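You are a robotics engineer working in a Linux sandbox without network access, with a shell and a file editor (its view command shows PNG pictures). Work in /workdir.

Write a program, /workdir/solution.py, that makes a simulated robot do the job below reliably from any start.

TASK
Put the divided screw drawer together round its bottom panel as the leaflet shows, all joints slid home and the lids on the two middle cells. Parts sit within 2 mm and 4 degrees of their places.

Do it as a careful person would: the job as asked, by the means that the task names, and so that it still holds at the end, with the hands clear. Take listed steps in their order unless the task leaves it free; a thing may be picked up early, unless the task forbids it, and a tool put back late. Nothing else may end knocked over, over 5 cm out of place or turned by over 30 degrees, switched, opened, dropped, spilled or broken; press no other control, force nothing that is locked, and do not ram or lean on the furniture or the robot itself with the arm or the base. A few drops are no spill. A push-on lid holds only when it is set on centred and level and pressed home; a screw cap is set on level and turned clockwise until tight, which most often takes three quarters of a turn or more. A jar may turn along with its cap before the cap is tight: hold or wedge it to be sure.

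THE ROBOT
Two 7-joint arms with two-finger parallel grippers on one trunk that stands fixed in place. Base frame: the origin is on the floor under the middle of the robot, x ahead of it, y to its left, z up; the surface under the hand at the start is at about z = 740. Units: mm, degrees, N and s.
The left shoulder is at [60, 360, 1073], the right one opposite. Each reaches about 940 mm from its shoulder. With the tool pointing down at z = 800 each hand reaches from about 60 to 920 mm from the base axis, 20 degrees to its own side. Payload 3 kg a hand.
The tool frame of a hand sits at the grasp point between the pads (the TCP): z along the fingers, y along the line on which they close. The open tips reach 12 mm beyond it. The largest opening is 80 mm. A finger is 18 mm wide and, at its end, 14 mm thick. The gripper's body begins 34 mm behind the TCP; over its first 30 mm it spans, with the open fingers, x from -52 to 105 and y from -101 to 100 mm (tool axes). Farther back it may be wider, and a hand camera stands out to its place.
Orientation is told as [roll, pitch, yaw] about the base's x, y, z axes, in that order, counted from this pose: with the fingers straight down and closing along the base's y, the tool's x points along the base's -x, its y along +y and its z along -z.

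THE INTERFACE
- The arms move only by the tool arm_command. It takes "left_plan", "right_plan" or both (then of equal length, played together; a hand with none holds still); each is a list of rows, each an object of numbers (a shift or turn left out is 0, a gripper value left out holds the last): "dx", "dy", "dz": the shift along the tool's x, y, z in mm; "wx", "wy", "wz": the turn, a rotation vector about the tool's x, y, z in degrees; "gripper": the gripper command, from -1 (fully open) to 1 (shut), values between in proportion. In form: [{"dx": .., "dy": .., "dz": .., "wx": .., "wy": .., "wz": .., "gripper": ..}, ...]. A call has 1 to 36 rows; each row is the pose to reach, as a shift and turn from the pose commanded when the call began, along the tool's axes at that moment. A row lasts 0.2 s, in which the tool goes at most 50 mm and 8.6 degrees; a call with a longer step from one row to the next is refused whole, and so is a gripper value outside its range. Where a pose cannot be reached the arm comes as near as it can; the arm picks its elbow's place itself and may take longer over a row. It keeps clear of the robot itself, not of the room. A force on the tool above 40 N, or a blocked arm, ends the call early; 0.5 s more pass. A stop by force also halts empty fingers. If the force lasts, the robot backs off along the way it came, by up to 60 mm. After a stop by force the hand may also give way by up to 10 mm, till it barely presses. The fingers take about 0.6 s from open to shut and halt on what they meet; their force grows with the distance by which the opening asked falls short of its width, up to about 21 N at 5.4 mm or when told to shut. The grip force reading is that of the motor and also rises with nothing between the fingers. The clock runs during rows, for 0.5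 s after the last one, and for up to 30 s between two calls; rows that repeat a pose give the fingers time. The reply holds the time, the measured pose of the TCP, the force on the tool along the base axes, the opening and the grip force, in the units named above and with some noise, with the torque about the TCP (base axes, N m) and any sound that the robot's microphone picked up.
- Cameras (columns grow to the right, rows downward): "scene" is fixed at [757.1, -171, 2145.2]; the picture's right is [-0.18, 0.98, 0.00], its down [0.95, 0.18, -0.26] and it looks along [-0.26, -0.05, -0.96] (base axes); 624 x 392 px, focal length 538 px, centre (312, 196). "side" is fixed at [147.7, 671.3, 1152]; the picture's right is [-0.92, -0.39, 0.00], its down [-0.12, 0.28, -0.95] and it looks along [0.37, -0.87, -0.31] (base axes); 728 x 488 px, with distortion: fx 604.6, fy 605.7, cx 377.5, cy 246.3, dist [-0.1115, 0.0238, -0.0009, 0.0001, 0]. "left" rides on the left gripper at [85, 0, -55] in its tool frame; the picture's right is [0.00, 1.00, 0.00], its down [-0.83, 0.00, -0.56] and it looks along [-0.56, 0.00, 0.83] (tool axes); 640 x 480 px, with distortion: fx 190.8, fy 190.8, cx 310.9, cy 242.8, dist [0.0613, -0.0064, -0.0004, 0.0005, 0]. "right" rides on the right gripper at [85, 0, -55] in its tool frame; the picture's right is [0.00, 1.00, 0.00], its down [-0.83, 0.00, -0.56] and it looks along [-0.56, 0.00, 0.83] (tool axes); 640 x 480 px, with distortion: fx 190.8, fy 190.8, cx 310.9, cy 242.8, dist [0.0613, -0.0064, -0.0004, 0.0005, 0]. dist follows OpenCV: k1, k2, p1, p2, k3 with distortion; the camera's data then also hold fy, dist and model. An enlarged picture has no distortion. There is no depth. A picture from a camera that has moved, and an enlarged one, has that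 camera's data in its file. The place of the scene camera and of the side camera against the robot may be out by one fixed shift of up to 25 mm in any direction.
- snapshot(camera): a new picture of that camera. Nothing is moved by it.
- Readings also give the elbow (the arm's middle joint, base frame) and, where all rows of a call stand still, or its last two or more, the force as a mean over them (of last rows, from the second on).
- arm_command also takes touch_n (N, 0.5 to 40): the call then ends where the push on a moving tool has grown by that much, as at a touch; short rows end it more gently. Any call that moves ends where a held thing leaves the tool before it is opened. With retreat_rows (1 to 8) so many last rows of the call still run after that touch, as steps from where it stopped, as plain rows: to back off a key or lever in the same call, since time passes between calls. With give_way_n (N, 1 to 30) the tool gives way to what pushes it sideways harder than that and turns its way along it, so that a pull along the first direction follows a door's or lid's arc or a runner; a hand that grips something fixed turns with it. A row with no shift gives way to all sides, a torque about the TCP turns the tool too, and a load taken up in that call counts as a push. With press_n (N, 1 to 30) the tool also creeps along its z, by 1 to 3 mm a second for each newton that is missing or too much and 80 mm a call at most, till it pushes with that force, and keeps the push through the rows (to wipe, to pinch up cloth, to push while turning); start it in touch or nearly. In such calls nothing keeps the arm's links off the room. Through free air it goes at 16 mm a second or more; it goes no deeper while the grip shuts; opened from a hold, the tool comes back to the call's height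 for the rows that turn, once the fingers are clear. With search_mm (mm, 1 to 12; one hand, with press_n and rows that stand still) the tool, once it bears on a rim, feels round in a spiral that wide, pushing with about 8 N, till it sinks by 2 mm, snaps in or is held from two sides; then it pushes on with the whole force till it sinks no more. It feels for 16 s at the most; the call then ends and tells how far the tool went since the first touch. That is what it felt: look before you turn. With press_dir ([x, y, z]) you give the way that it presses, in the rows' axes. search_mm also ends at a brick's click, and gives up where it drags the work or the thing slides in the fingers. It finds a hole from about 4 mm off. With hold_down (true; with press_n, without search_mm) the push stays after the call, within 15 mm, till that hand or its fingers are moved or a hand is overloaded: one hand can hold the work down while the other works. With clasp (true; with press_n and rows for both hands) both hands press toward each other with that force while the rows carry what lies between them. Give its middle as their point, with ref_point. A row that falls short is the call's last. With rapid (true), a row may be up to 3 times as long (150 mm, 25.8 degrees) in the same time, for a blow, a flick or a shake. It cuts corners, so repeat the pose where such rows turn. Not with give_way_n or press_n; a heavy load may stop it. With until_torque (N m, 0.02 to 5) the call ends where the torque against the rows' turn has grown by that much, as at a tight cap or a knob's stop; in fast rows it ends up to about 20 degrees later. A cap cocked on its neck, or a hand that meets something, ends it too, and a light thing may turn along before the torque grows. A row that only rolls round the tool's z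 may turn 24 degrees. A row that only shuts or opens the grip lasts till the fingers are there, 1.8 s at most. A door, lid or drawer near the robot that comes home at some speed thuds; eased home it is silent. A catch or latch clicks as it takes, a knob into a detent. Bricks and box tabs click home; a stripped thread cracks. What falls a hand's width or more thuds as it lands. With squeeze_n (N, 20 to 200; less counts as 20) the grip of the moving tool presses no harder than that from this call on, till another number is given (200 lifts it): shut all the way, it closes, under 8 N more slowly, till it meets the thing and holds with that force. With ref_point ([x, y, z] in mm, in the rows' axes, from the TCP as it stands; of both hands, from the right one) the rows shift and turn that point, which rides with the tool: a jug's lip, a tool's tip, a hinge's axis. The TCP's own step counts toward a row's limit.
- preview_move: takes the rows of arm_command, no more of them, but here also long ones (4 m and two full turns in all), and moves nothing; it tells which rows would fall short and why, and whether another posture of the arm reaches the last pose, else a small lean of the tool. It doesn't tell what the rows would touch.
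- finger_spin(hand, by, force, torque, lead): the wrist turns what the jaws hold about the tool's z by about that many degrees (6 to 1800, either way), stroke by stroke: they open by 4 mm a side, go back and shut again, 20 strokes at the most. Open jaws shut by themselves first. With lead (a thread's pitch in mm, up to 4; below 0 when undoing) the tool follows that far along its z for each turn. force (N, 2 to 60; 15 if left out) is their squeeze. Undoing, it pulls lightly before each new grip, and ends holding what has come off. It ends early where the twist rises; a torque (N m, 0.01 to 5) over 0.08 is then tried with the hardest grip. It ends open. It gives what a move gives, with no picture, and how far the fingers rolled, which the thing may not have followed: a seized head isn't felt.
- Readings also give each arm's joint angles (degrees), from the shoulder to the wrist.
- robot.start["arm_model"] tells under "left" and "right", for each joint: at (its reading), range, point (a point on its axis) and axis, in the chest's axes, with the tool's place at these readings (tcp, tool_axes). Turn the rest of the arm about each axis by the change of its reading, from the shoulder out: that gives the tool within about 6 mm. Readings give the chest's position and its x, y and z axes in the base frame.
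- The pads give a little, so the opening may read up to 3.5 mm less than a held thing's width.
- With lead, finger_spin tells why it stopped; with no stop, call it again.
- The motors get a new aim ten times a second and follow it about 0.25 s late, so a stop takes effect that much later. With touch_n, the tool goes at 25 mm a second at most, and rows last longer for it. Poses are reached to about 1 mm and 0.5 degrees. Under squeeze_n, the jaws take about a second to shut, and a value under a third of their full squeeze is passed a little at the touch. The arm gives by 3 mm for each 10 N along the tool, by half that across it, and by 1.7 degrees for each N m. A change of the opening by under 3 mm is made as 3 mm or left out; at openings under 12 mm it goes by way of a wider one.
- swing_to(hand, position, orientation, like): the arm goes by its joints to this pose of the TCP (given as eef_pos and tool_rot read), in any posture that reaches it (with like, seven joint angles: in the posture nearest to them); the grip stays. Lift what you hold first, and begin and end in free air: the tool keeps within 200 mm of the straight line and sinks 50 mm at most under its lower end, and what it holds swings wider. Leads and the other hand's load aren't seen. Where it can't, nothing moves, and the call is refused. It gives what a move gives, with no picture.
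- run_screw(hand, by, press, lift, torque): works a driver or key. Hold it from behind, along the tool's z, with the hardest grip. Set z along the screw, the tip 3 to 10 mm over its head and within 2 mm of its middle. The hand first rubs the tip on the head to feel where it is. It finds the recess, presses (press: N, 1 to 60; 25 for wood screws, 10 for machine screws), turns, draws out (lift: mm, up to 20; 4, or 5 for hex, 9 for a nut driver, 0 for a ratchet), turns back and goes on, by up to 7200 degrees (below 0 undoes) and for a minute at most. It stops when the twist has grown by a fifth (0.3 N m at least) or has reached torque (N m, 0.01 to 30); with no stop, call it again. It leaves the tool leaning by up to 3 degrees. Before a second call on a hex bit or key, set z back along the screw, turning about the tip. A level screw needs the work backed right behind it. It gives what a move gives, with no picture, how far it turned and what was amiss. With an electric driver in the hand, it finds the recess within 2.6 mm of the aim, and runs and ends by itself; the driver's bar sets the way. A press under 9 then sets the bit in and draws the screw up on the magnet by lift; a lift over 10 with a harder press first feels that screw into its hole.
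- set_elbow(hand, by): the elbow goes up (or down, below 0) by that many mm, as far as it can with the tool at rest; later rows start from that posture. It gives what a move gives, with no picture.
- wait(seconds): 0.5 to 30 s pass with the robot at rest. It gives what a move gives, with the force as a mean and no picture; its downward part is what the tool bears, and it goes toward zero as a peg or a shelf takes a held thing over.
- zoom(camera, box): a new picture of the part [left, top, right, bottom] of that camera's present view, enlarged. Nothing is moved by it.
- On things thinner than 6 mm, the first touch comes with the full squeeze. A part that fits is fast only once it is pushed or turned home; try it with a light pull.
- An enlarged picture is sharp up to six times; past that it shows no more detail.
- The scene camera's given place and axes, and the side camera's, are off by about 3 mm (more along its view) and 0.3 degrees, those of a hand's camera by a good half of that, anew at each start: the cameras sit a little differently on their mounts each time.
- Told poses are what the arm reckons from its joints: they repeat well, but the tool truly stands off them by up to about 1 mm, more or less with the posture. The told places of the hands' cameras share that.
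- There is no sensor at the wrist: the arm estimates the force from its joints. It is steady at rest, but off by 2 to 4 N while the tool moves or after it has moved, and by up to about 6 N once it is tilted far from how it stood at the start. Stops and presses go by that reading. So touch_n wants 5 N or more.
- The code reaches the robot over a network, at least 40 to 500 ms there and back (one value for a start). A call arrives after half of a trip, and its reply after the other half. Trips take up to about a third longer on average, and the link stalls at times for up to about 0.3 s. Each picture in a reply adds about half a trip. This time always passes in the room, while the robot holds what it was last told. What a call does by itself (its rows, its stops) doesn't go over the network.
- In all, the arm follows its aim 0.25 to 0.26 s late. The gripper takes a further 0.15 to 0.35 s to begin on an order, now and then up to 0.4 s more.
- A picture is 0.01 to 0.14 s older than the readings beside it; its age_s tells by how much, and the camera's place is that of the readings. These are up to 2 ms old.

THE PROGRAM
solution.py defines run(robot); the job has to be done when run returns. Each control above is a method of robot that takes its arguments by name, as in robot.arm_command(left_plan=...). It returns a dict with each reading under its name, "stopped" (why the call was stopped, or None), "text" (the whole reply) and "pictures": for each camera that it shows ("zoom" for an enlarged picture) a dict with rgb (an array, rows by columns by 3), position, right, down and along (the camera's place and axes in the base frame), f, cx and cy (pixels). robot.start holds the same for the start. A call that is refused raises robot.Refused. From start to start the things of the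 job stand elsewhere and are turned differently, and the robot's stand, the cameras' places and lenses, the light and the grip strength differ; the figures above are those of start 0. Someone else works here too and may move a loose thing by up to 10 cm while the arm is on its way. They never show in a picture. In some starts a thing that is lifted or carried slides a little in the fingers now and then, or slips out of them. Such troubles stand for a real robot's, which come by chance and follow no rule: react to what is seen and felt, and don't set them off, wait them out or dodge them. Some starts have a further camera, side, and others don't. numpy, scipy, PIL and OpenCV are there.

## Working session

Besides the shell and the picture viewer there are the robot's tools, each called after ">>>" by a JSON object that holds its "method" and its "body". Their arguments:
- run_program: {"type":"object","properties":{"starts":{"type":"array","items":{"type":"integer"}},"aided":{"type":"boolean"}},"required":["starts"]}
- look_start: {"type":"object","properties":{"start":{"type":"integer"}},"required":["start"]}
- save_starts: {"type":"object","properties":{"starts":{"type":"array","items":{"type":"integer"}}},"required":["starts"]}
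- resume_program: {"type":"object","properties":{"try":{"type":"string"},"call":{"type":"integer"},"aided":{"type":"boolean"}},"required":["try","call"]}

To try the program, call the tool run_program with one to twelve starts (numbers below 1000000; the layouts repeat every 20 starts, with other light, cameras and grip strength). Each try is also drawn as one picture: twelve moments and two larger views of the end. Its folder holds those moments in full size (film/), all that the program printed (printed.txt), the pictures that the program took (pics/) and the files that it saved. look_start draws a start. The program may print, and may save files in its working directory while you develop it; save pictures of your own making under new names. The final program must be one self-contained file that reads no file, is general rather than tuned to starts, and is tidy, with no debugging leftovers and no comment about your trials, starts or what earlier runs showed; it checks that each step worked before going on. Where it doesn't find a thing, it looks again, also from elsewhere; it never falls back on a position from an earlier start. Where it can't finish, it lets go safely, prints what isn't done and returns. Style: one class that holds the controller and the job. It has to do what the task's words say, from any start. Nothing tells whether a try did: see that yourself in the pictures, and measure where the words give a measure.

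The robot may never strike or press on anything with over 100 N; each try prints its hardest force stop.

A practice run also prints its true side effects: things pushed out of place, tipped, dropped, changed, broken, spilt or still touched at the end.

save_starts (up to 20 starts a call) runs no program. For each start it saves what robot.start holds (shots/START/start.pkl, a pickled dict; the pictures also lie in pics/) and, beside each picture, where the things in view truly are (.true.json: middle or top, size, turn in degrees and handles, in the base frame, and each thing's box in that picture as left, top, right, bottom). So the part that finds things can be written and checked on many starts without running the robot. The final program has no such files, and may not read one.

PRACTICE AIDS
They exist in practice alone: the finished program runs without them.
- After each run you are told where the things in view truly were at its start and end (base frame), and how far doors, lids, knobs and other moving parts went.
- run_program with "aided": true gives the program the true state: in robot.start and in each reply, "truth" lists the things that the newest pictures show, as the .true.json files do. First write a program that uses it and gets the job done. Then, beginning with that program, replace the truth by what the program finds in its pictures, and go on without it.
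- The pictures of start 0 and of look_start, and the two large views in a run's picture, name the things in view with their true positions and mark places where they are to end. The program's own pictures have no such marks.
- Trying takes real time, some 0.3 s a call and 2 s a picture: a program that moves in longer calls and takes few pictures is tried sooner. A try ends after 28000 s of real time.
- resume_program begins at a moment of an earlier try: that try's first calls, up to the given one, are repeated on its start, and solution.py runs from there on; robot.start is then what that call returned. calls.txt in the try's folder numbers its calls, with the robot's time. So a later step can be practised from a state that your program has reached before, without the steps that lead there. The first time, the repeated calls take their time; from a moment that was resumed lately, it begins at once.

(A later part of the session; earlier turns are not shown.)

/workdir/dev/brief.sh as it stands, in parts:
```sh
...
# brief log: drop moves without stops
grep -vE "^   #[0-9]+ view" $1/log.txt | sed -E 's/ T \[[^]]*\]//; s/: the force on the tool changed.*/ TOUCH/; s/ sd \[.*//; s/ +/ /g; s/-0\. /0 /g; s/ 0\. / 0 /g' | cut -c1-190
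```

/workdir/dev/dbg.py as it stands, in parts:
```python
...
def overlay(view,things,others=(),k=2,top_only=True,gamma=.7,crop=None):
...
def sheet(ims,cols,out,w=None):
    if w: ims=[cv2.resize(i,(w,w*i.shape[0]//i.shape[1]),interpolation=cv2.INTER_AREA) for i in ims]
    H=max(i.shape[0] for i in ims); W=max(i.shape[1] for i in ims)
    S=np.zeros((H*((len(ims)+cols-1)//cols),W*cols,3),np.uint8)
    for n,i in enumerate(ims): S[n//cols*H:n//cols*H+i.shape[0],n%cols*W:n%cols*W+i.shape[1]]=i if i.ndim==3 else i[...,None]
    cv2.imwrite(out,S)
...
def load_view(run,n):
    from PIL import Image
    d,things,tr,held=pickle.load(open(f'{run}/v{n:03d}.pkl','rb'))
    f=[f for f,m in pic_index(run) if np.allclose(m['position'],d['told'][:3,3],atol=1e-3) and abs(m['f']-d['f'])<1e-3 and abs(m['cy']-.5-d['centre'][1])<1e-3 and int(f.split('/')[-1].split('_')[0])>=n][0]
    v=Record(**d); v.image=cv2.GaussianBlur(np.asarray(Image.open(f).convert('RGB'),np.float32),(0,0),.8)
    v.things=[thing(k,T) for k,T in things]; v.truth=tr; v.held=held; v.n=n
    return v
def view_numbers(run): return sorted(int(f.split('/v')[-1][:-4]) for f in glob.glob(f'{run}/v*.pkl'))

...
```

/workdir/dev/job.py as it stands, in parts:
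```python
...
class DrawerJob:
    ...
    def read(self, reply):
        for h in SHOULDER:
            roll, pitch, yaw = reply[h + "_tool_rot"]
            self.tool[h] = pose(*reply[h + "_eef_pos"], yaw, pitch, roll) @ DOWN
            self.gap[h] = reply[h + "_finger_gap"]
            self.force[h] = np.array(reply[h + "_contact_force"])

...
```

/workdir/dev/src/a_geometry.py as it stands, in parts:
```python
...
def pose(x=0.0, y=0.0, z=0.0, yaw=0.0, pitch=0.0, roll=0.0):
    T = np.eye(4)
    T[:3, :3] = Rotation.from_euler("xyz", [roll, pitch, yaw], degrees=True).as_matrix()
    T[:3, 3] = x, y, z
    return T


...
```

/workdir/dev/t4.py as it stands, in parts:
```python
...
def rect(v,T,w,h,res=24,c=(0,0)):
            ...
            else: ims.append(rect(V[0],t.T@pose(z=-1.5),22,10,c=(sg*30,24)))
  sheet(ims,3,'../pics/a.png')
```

```bash
cd /workdir/dev && cat > t5.py <<'E'
from dbg import *
from t4 import rect
run='../runs/011_start18'
N=view_numbers(run)
log=open(run+'/log.txt').read().split('\n')
i=max(k for k,l in enumerate(log) if l.startswith("fit ['panel', 'front', 'side', 'side', 'back', 'short', 'short']"))
n=int(log[i-1].split()[0][1:]); v=load_view(run,n); w=load_view(run,N[N.index(n)+1])
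P=[t for t in w.things if t.kind=='panel'][0]
ims=[overlay(v,[t for t in w.things if np.linalg.norm((t.T-P.T)[:2,3])<130],k=2)]
R=[rect(v,P.T@pose(z=69),26,20,res=24,c=c) for c in ((-109,80),(109,80),(-109,-80),(109,-80))]
ims.append(np.vstack([np.hstack(R[:2]),np.hstack(R[2:])]))
sheet(ims,2,'../pics/a.png',1000)
E
python3 t5.py
```

```text
(no output)
```

View /workdir/pics/a.png

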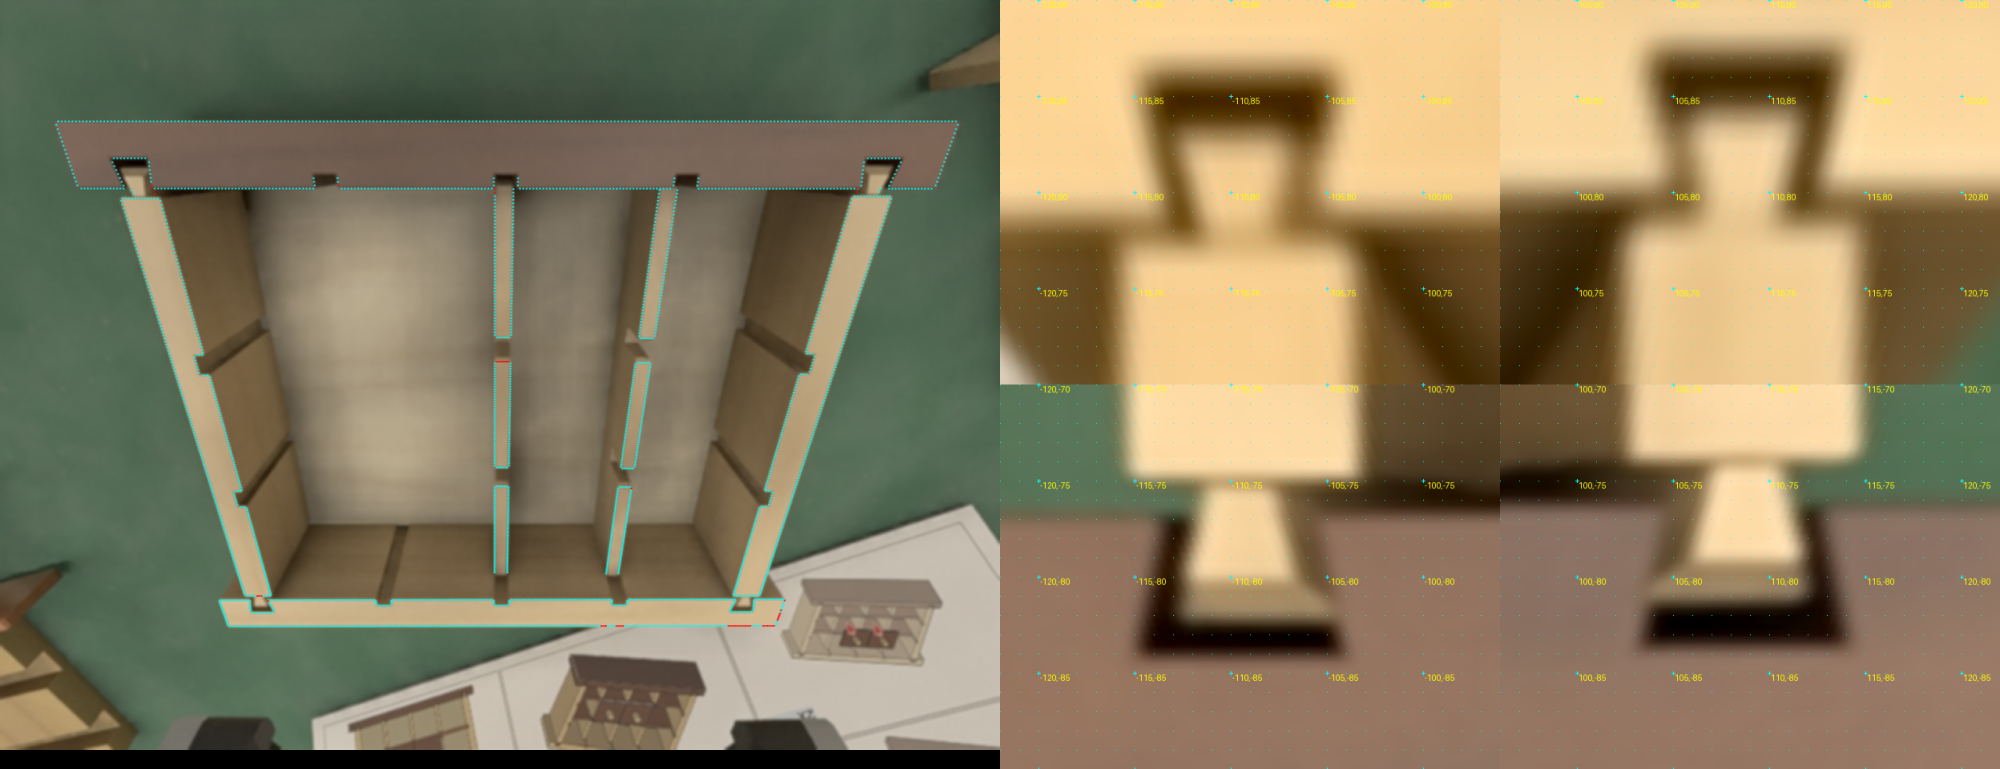

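```bash
cd /workdir; ls; ls dev dev/src; cat dev/src/a_geometry.py; cat dev/build.sh
```

```text
dev
pics
runs
shots
solution.py
start0
truth_all.txt
dev:
__pycache__
brief.sh
build.sh
dbg.py
harness.py
job.py
layouts.py
lib.py
mont.py
plot.py
rect.py
src
t1.py
t2.py
t3.py
t4.py
t5.py

dev/src:
a_geometry.py
b_vision.py
c_plan.py
d_job.py
"""Puts the divided screw drawer together round its bottom panel.

All lengths are in mm and all angles in degrees. A pose is a 4 x 4 matrix. A board's own frame lies in its
middle: x along it, y through it towards the inside of the drawer, z up.
"""
from itertools import product
from types import SimpleNamespace as Record

import cv2
import numpy as np
from scipy.spatial.transform import Rotation

TABLE = 740.0
SHOULDER = {"left": np.array([60.0, 360.0]), "right": np.array([60.0, -360.0])}
OTHER = {"left": "right", "right": "left"}


# ---------------------------------------------------------------- poses

def pose(x=0.0, y=0.0, z=0.0, yaw=0.0, pitch=0.0, roll=0.0):
    T = np.eye(4)
    T[:3, :3] = Rotation.from_euler("xyz", [roll, pitch, yaw], degrees=True).as_matrix()
    T[:3, 3] = x, y, z
    return T


DOWN = pose(pitch=180)


def to_pose(step):
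    """The pose of a shift and a rotation vector."""
    T = pose(*step[:3])
    T[:3, :3] = Rotation.from_rotvec(np.array(step[3:], float), degrees=True).as_matrix()
    return T


def to_step(T):
    return np.r_[T[:3, 3], Rotation.from_matrix(T[:3, :3]).as_rotvec(degrees=True)]


def inv(T):
    return np.linalg.inv(T)


def apply(T, points):
    return np.asarray(points, float) @ T[:3, :3].T + T[:3, 3]


def unit(v):
    return v / (np.linalg.norm(v, axis=-1, keepdims=True) + 1e-12)


def wrap(angle, period=360.0):
    return (angle + period / 2) % period - period / 2


def yaw_of(T):
    return np.degrees(np.arctan2(T[1, 0], T[0, 0]))


def tilt_of(T):
    return np.degrees(np.arccos(np.clip(T[2, 2], -1, 1)))


def levelled(T, z=None):
    return pose(T[0, 3], T[1, 3], T[2, 3] if z is None else z, yaw_of(T))


def raised(T, by):
    return pose(z=by) @ T


# ---------------------------------------------------------------- the parts' shapes

ROUNDING = 0.5


def prism_edges(outline, axis, low, high):
    """Convex edges of a counter-clockwise outline drawn out along an axis: both ends and both faces' normals."""
    def lift(q, h):
        return np.insert(np.asarray(q, float), axis, h)

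    ring = np.array(outline, float)
    way = unit(np.roll(ring, -1, 0) - ring)
    out = np.c_[way[:, 1], -way[:, 0]]
    edges = []
    for i, q in enumerate(ring):
        nxt = ring[(i + 1) % len(ring)]
        for h, sign in ((low, -1), (high, 1)):
            edges.append((lift(q, h), lift(nxt, h), lift((0, 0), sign), lift(out[i], 0)))
        if way[i - 1] @ out[i] > 0.3:
            edges.append((lift(q, low), lift(q, high), lift(out[i - 1], 0), lift(out[i], 0)))
    return edges


def notched(half_x, half_y, notches=()):
    """A rectangle with notches (middle, mouth, floor, depth) in its +y side."""
    ring = [(-half_x, -half_y), (half_x, -half_y), (half_x, half_y)]
    for x, mouth, floor, depth in sorted(notches, reverse=True):
        ring += [(x + mouth / 2, half_y), (x + floor / 2, half_y - depth),
                 (x - floor / 2, half_y - depth), (x - mouth / 2, half_y)]
    return ring + [(-half_x, half_y)]


def slotted(half_x, xs):
    """A divider's profile: chamfered corners, and slots from the upper edge to the middle."""
    end, flat = half_x, half_x - 1.3
    ring = [(-end, -21.7), (-flat, -23), (flat, -23), (end, -21.7), (end, 21.7), (flat, 23)]
    for x in sorted(xs, reverse=True):
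        ring += [(x + 4.4, 23), (x + 3.4, 22), (x + 3.4, 0), (x - 3.4, 0), (x - 3.4, 22), (x - 4.4, 23)]
    return np.array(ring + [(-flat, 23), (-end, 21.7)])


def make_shape(size, edges, solids=None):
    """Points a millimetre apart on the edges, with their directions and faces, and boxes that hide things."""
    rows = []
    for a, b, n1, n2 in edges:
        length = np.linalg.norm(b - a)
        for s in np.linspace(0.8, length - 0.8, int(length)) if length > 2.5 else ():
            rows.append((a + (b - a) * s / length - ROUNDING * (n1 + n2) / (1 + n1 @ n2), (b - a) / length, n1, n2))
    points, along, n1, n2 = np.array(rows).transpose(1, 0, 2)
    half = np.array(size, float) / 2
    corners = np.array(list(product((-1, 1), repeat=3))) * half
    solids = [np.array(s, float) for s in solids or [(-half, half)]]
    return Record(half=half, corners=corners, points=points, along=along, n1=n1, n2=n2, solids=solids)


def make_shapes():
    def dados(*xs):
        return [(x, 6.8, 6.8, 3.4) for x in xs]

    def block(x, y, z):
        return make_shape((x, y, z), prism_edges(notched(x / 2, y / 2), 2, -z / 2, z / 2))

    sockets = [(x, 7.7, 10.7, 7.3) for x in (-109, 109)]
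    wall = make_shape((254, 16, 72), prism_edges(notched(127, 8, dados(-53, 0, 53) + sockets), 2, -36, 36))
    tongue = np.array([(76, -3.25), (83, -4.7), (83, 4.7), (76, 3.25)])
    side = make_shape((166, 12, 72), prism_edges(notched(76, 6, dados(-26.5, 26.5)), 2, -36, 36)
                      + prism_edges(tongue, 2, -27, 33) + prism_edges(-tongue, 2, -27, 33),
                      [((-76, -6, -36), (76, 6, 36)), ((-83, -3.3, -27), (83, 3.3, 33))])
    short = make_shape((159, 6, 46), prism_edges(slotted(79.5, (-26.5, 26.5)), 1, -3, 3))
    long = make_shape((212, 6, 46), prism_edges(-slotted(106, (-53, 0, 53)), 1, -3, 3))
    lid = make_shape((52, 52, 25), prism_edges(notched(26, 26), 2, -5.5, -1.5)
                     + prism_edges(notched(23, 23), 2, -12.5, -5.5),
                     [((-26, -26, -5.5), (26, 26, -1.5)), ((-23, -23, -12.5), (23, 23, -5)),
                      ((-7, -7, -2), (7, 7, 13))])
    return {"front": wall, "back": wall, "side": side, "short": short, "long": long, "lid": lid,
            "panel": block(215, 162, 6), "stand4": block(100, 224, 24), "stand5": block(100, 282, 24)}


SHAPES = make_shapes()

# What the stands hold: kind, place across the stand, turn.
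RACKS = {"stand4": [("long", -87, 0), ("long", -29, 0), ("front", 29, 0), ("back", 87, 180)],
         "stand5": [("short", -116, 0), ("short", -58, 0), ("short", 0, 0), ("side", 58, 180), ("side", 116, 180)]}
SLOT_FLOOR = 8.0


def thing(kind, T):
    return Record(kind=kind, shape=SHAPES[kind], T=T)


def rack(kind):
    """A stand at the origin with its boards."""
    return [thing(kind, pose(z=TABLE + 12))] + [
        thing(k, pose(0, y, TABLE + SLOT_FLOOR + SHAPES[k].half[2], turn)) for k, y, turn in RACKS[kind]]


def solids_of(things):
    return [(t.T, s) for t in things for s in t.shape.solids]


def hand_outline(tool, gap):
    """Boxes that cover what a hand's camera sees of its own hand."""
    g = gap / 2
    boxes = [((-55, -110, -100), (26, 110, -31))]
    for lo, hi in (((-11, g - 0.5, -13), (11, g + 16, 14)), ((-12, g + 3, -24), (12, g + 30, 2)),
                   ((-14, g + 6, -40), (14, g + 42, -12))):
        boxes += [(lo, hi), ((lo[0], -hi[1], lo[2]), (hi[0], -lo[1], hi[2]))]
    return [(tool, np.array(b, float)) for b in boxes]
#!/bin/bash
cat /workdir/dev/src/*.py > /workdir/dev/job.py
```

```bash
cd /workdir; cat dev/src/b_vision.py
```

```text
# ---------------------------------------------------------------- pictures

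def make_view(picture, hand, tool, gap):
    told = np.eye(4)
    told[:3, :3] = Rotation.from_matrix(np.array([picture[k] for k in ("right", "down", "along")]).T).as_matrix()
    told[:3, 3] = picture["position"]
    image = cv2.GaussianBlur(np.asarray(picture["rgb"], np.float32), (0, 0), 0.8)
    return Record(image=image, told=told, camera=told, hand=hand, tool=tool, gap=gap, f=picture["f"],
                  centre=np.array([picture["cx"], picture["cy"]]) - 0.5, dist=picture.get("dist"))


def project(view, points):
    """Pixel places of points; those behind the camera land far outside the picture."""
    q = apply(inv(view.camera), points)
    x = np.clip(q[..., :2] / np.maximum(q[..., 2:], 1e-3), -2.5, 2.5)
    if view.dist is not None:
        r2 = np.minimum((x * x).sum(-1, keepdims=True), 5.0)
        x = x * (1 + view.dist[0] * r2 + view.dist[1] * r2 * r2)
    return np.where(q[..., 2:] > 1, x * view.f + view.centre, -1e4)


def hidden(eye, points, solids):
    """Which points lie behind one of the boxes."""
    out = np.zeros(len(points), bool)
    for T, (lo, hi) in solids:
        back = inv(T)
        start = apply(back, eye)
        ray = apply(back, points) - start + 1e-9
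        a, b = (lo + 0.4 - start) / ray, (hi - 0.4 - start) / ray
        enter, leave = np.minimum(a, b).max(1), np.maximum(a, b).min(1)
        out |= (enter < leave) & (enter < 1) & (leave > 0)
    return out


def in_sight(view, points, solids=(), border=3):
    uv = project(view, points)
    seen = ((uv > border) & (uv < np.array(view.image.shape[1::-1]) - 1 - border)).all(1)
    seen[seen] = ~hidden(view.camera[:3, 3], points[seen], list(solids) + hand_outline(view.tool, view.gap))
    return seen


def sample(view, uv):
    uv = uv.astype(np.float32)
    return cv2.remap(view.image, uv[..., 0], uv[..., 1], cv2.INTER_CUBIC, borderMode=cv2.BORDER_REPLICATE)


def is_mat(rgb):
    """From 0 to 1: how much a colour is the green of the mat."""
    return np.clip((np.log((rgb[..., 1] + 4) / (np.maximum(rgb[..., 0], 0) + 4)) - 0.12) / 0.14, 0, 1)


# ---------------------------------------------------------------- fitting shapes to the edges in pictures

def trace(views, things, others, reach, top_only):
    """Looks across the things' visible edges, `reach` mm to both sides, for steps in colour."""
    solids = solids_of(list(things) + list(others))
    slots = np.arange(-20, 21)
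    found = []
    for (number, view), t in product(enumerate(views), things):
        eye, R = view.camera[:3, 3], t.T[:3, :3]
        points, along = apply(t.T, t.shape.points), t.shape.along @ R.T
        n1, n2, ray = t.shape.n1 @ R.T, t.shape.n2 @ R.T, unit(eye - points)
        f1, f2 = (n1 * ray).sum(1), (n2 * ray).sum(1)
        top = ((n1[:, 2] > 0.6) & (f1 > 0)) | ((n2[:, 2] > 0.6) & (f2 > 0))
        keep = top if top_only else top | (np.maximum(f1, f2) > 0.02)
        across = unit(np.cross(along, ray))
        middle = unit(n1 + n2)
        rim = across * np.sign((across * middle).sum(1, keepdims=True))
        points = points + ROUNDING * np.where((f1 * f2 < 0)[:, None], rim, middle)
        for side in (-1.0, 1.0):
            keep[keep] = in_sight(view, (points + side * across + 3 * ray)[keep], solids, 5)
        keep[keep] = in_sight(view, points[keep], solids, 5)
        if not keep.any():
            continue
        points, along, across = points[keep], along[keep], across[keep]
        uv = project(view, points)
        way, slide = project(view, points + across) - uv, project(view, points + along) - uv
        pixel = 1 / np.linalg.norm(way, axis=1)
        step = np.maximum(pixel, reach / 19)
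        line = uv[:, None] + (way * step[:, None])[:, None] * slots[:, None]
        profile = sum(sample(view, line + k * unit(slide)[:, None]) for k in (-1.2, 0, 1.2)) / 3
        slope = np.sqrt((np.diff(profile, axis=1) ** 2).mean(2))
        a, b, c = slope[:, :-2], slope[:, 1:-1], slope[:, 2:]
        peak = (b > a) & (b >= c)
        offset = (slots[1:-2] + 0.5 + np.where(peak, (a - c) / (2 * (a - 2 * b + c) - 1e-6), 0)) * step[:, None]
        excess = np.maximum(b - 1.2 - 0.12 * b.max(1, keepdims=True), 0)
        aloft = (f1 * f2 < 0)[keep] & (points[:, 2] > TABLE + 30)
        weight = np.where(aloft, 1.0, np.where(top[keep], 0.7, 0.2)) * np.minimum(np.linalg.norm(slide, axis=1), 1)
        found.append((points, across, pixel, step, offset, peak * excess / (excess + 6), weight,
                      np.full(len(points), number)))
    if not found:
        return None
    names = "points", "across", "pixel", "step", "offset", "strength", "weight", "view"
    return Record(**{name: np.concatenate(column) for name, column in zip(names, zip(*found))})


def leverage(edges, frame):
    """How far each edge point moves across its edge for a small step of the frame."""
    across = edges.across @ frame[:3, :3]
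    return np.c_[across, np.radians(np.cross(apply(inv(frame), edges.points), across))]


def best_shift(edges, J, window):
    """Tries all steps within the window and gives the one that puts the most edges on steps in colour."""
    grain = np.median(edges.step)
    axes = [np.linspace(-w, w, 2 * int(min(12, np.ceil(w * np.abs(j).max() / grain))) + 1) for w, j in zip(window, J.T)]
    steps = np.array(list(product(*axes)))
    blurred = cv2.GaussianBlur(edges.strength, (7, 1), 1.1)
    rare = np.abs(J) / (np.abs(J).mean(0) + 1e-6)
    weight = edges.weight * np.clip(rare[:, np.array(window) > 0].max(1), 1, 3)
    pick = np.arange(0, len(J), len(J) // 1500 + 1)
    slot = np.rint(steps @ (J[pick] / edges.step[pick, None]).T + 18.5).astype(int)
    return steps[np.argmax(blurred[pick, np.clip(slot, 0, 37)] @ weight[pick])]


def settle(edges, J, sigma, step, done, gates):
    """Robust least squares for the step; `done` is the way already gone from the prior, whose spread is sigma."""
    prior = 1 / np.maximum(np.array(sigma, float), 1e-5) ** 2
    noise = 15 * (0.1 ** 2 + (0.25 * edges.pixel) ** 2)
    for gate in gates:
        width = gate * np.hypot(0.7 * edges.step, 0.15)
        pull = edges.strength * np.exp(-0.5 * ((edges.offset - (J @ step)[:, None]) / width[:, None]) ** 2)
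        total = pull.sum(1)
        trust = total / (total + 0.06)
        weight = edges.weight * trust / noise
        info = (J.T * weight) @ J + np.diag(prior)
        step = np.linalg.solve(info, (J.T * weight) @ ((pull * edges.offset).sum(1) / (total + 1e-9)) - prior * done)
    return Record(step=step, support=np.average(trust, weights=edges.weight + 1e-9), seen=edges.weight.sum(),
                  spread=np.sqrt(np.diag(np.linalg.inv(info))))


def fit(views, things, others=(), sigma=(20, 20, 0, 0, 0, 10), window=(0,) * 6, frame=None, top_only=True):
    """The rigid motion of the things, searched within the window along the frame's axes, that fits the pictures.

    The result holds the motion (in the base frame), the share of the edges that the pictures support and how
    much edge was in sight. The things themselves are left where they are.
    """
    frame = things[0].T if frame is None else frame
    done, result = np.zeros(6), None
    size = max(np.linalg.norm(apply(inv(frame) @ t.T, t.shape.corners), axis=1).max() for t in things)
    for first in (True, False, False):
        here = frame @ to_pose(done)
        moved = [thing(t.kind, here @ inv(frame) @ t.T) for t in things]
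        search = first and any(window)
        reach = np.linalg.norm(window[:3]) + np.radians(max(window[3:])) * size if search else 2.0
        edges = trace(views, moved, others, reach, top_only and not search)
        if edges is None or len(edges.points) < 12:
            return Record(motion=np.eye(4), step=np.zeros(6), support=0.0, seen=0.0, spread=np.full(6, 99.0))
        J = leverage(edges, here)
        start = best_shift(edges, J, window) if search else np.zeros(6)
        result = settle(edges, J, sigma, start, done, (2.5, 2, 1.5, 1.2, 1, 1) if first else (1.5, 1.2, 1, 1))
        done = to_step(to_pose(done) @ to_pose(result.step))
    result.step, result.motion = done, frame @ to_pose(done) @ inv(frame)
    return result


def fit_mount(views, panel, others):
    """The error of a hand camera's told pose, and the panel's pose, from pictures of the panel."""
    done = np.zeros(12)
    sigma = (10, 10, 0, 0, 0, 5) + (2.5,) * 3 + (0.3,) * 3
    for reach, gates in ((8, (8, 6, 4, 3, 2)), (3, (3, 2, 1.5, 1)), (2, (1.5, 1, 1))):
        for view in views:
            view.camera = view.told @ to_pose(done[6:])
        here = panel.T @ to_pose(done[:6])
        edges = trace(views, [thing("panel", here)], others, reach, True)
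        if edges is None:
            return None
        J = np.c_[leverage(edges, here), np.zeros((len(edges.points), 6))]
        for number, view in enumerate(views):
            J[edges.view == number, 6:] = -leverage(edges, view.camera)[edges.view == number]
        result = settle(edges, J, sigma, np.zeros(12), done, gates)
        done += result.step
    result.mount, result.T = to_pose(done[6:]), panel.T @ to_pose(done[:6])
    return result


# ---------------------------------------------------------------- searching the table

CELL = 2.0
MAP_ORIGIN = np.array([60.0, -1000.0])
MAP_SHAPE = (520, 860)


def plan_view(views, z):
    """The pictures laid flat at height z: where mat shows, what is seen at all, and the direction of edges."""
    grid = np.dstack([*(MAP_ORIGIN[:, None, None] + CELL * np.indices(MAP_SHAPE)), np.full(MAP_SHAPE, z)])
    mat, count, field = (np.zeros(MAP_SHAPE, kind) for kind in (np.float32, np.float32, np.complex64))
    for view in views:
        coarse = grid[::4, ::4]
        seen = in_sight(view, coarse.reshape(-1, 3)).reshape(coarse.shape[:2])
        seen &= unit(view.camera[:3, 3] - coarse)[..., 2] > 0.45
        seen = cv2.erode(seen.astype(np.uint8), np.ones((3, 3))).repeat(4, 0).repeat(4, 1)
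        flat = sample(view, project(view, grid))
        slope = (cv2.Sobel(flat, -1, 0, 1) + 1j * cv2.Sobel(flat, -1, 1, 0)) / 8
        turn = (slope ** 2).mean(2)
        field += seen * turn / (np.abs(turn) + 25)
        mat = np.maximum(mat, seen * is_mat(flat))
        count += seen
    field /= np.maximum(count, 1)
    field = np.dstack([cv2.GaussianBlur(f, (0, 0), 1.1) for f in (field.real.copy(), field.imag.copy())])
    return Record(mat=mat, seen=count > 0, field=field)


def map_cells(points):
    cells = np.rint((np.asarray(points)[..., :2] - MAP_ORIGIN) / CELL).astype(int)
    return tuple(np.moveaxis(np.clip(cells, 0, np.array(MAP_SHAPE) - 1), -1, 0))


def top_face(t, count):
    """Points round the thing's upper face, and their outward directions."""
    lo, hi = t.shape.solids[0]
    up = np.argmax(np.abs(t.T[2, :3]))
    points, normals = [], []
    for axis, end in product((k for k in range(3) if k != up), (0, 1)):
        run = 3 - up - axis
        n = int(np.clip((hi[run] - lo[run]) / 20, 1, count))
        for s in (np.arange(n) + 0.5) / n:
            q = np.zeros(3)
            q[[up, axis, run]] = (hi if t.T[2, up] > 0 else lo)[up], (lo, hi)[end][axis], lo[run] + s * (hi - lo)[run]
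            points.append(q)
            normals.append(np.eye(3)[axis] * (2 * end - 1))
    return apply(t.T, points), np.array(normals) @ t.T[:3, :3].T


def scan(plans, things, allowed, yaws, count, on_mat=True):
    """The likeliest places on the table for a group of things given at the origin; plans(z) is a plan view."""
    points, normals = (np.concatenate(c) for c in zip(*(top_face(t, 5) for t in things)))
    ring = points + 9 * normals
    ring = ring[~hidden_from_above(ring, things)]
    rows, columns = np.nonzero(allowed[80:-80, 80:-80])
    if not len(rows):
        return []
    lo, hi = np.array([rows.min(), columns.min()]) + 80, np.array([rows.max(), columns.max()]) + 81

    def cut(layer, point):
        i, j = np.clip(np.rint(point[:2] / CELL).astype(int), -80, 80)
        return layer[lo[0] + i:hi[0] + i:2, lo[1] + j:hi[1] + j:2]

    scores = []
    for yaw in yaws:
        turn, score = pose(yaw=yaw), 0
        for p, n in zip(apply(turn, points), apply(turn, normals)):
            plan = plans(round(p[2]))
            field = cut(plan.field, p)
            score = score + (1.5 * (field[..., 0] * (n[0] ** 2 - n[1] ** 2) + field[..., 1] * (2 * n[0] * n[1]))
                             - cut(plan.mat, p - 3 * n)) / len(points)
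        for p in apply(turn, ring) if on_mat else ():
            score += cut(plans(round(points[:, 2].min())).mat, p) / len(ring)
        scores.append(np.where(cut(allowed, np.zeros(2)), score, -9))
    scores, found = np.array(scores), []
    for _ in range(count):
        k, i, j = np.unravel_index(np.argmax(scores), scores.shape)
        found.append((scores[k, i, j], pose(*(MAP_ORIGIN + CELL * (lo + 2 * np.array([i, j]))), 0, yaws[k])))
        scores[np.abs(wrap(np.array(yaws) - yaws[k])) < 20, max(i - 4, 0):i + 5, max(j - 4, 0):j + 5] = -9
    return found


def hidden_from_above(points, things, margin=4.0):
    out = np.zeros(len(points), bool)
    for t in things:
        local = apply(inv(t.T), np.c_[points[:, :2], np.full(len(points), t.T[2, 3])])
        out |= (np.abs(local) < t.shape.half + margin).all(1)
    return out
```

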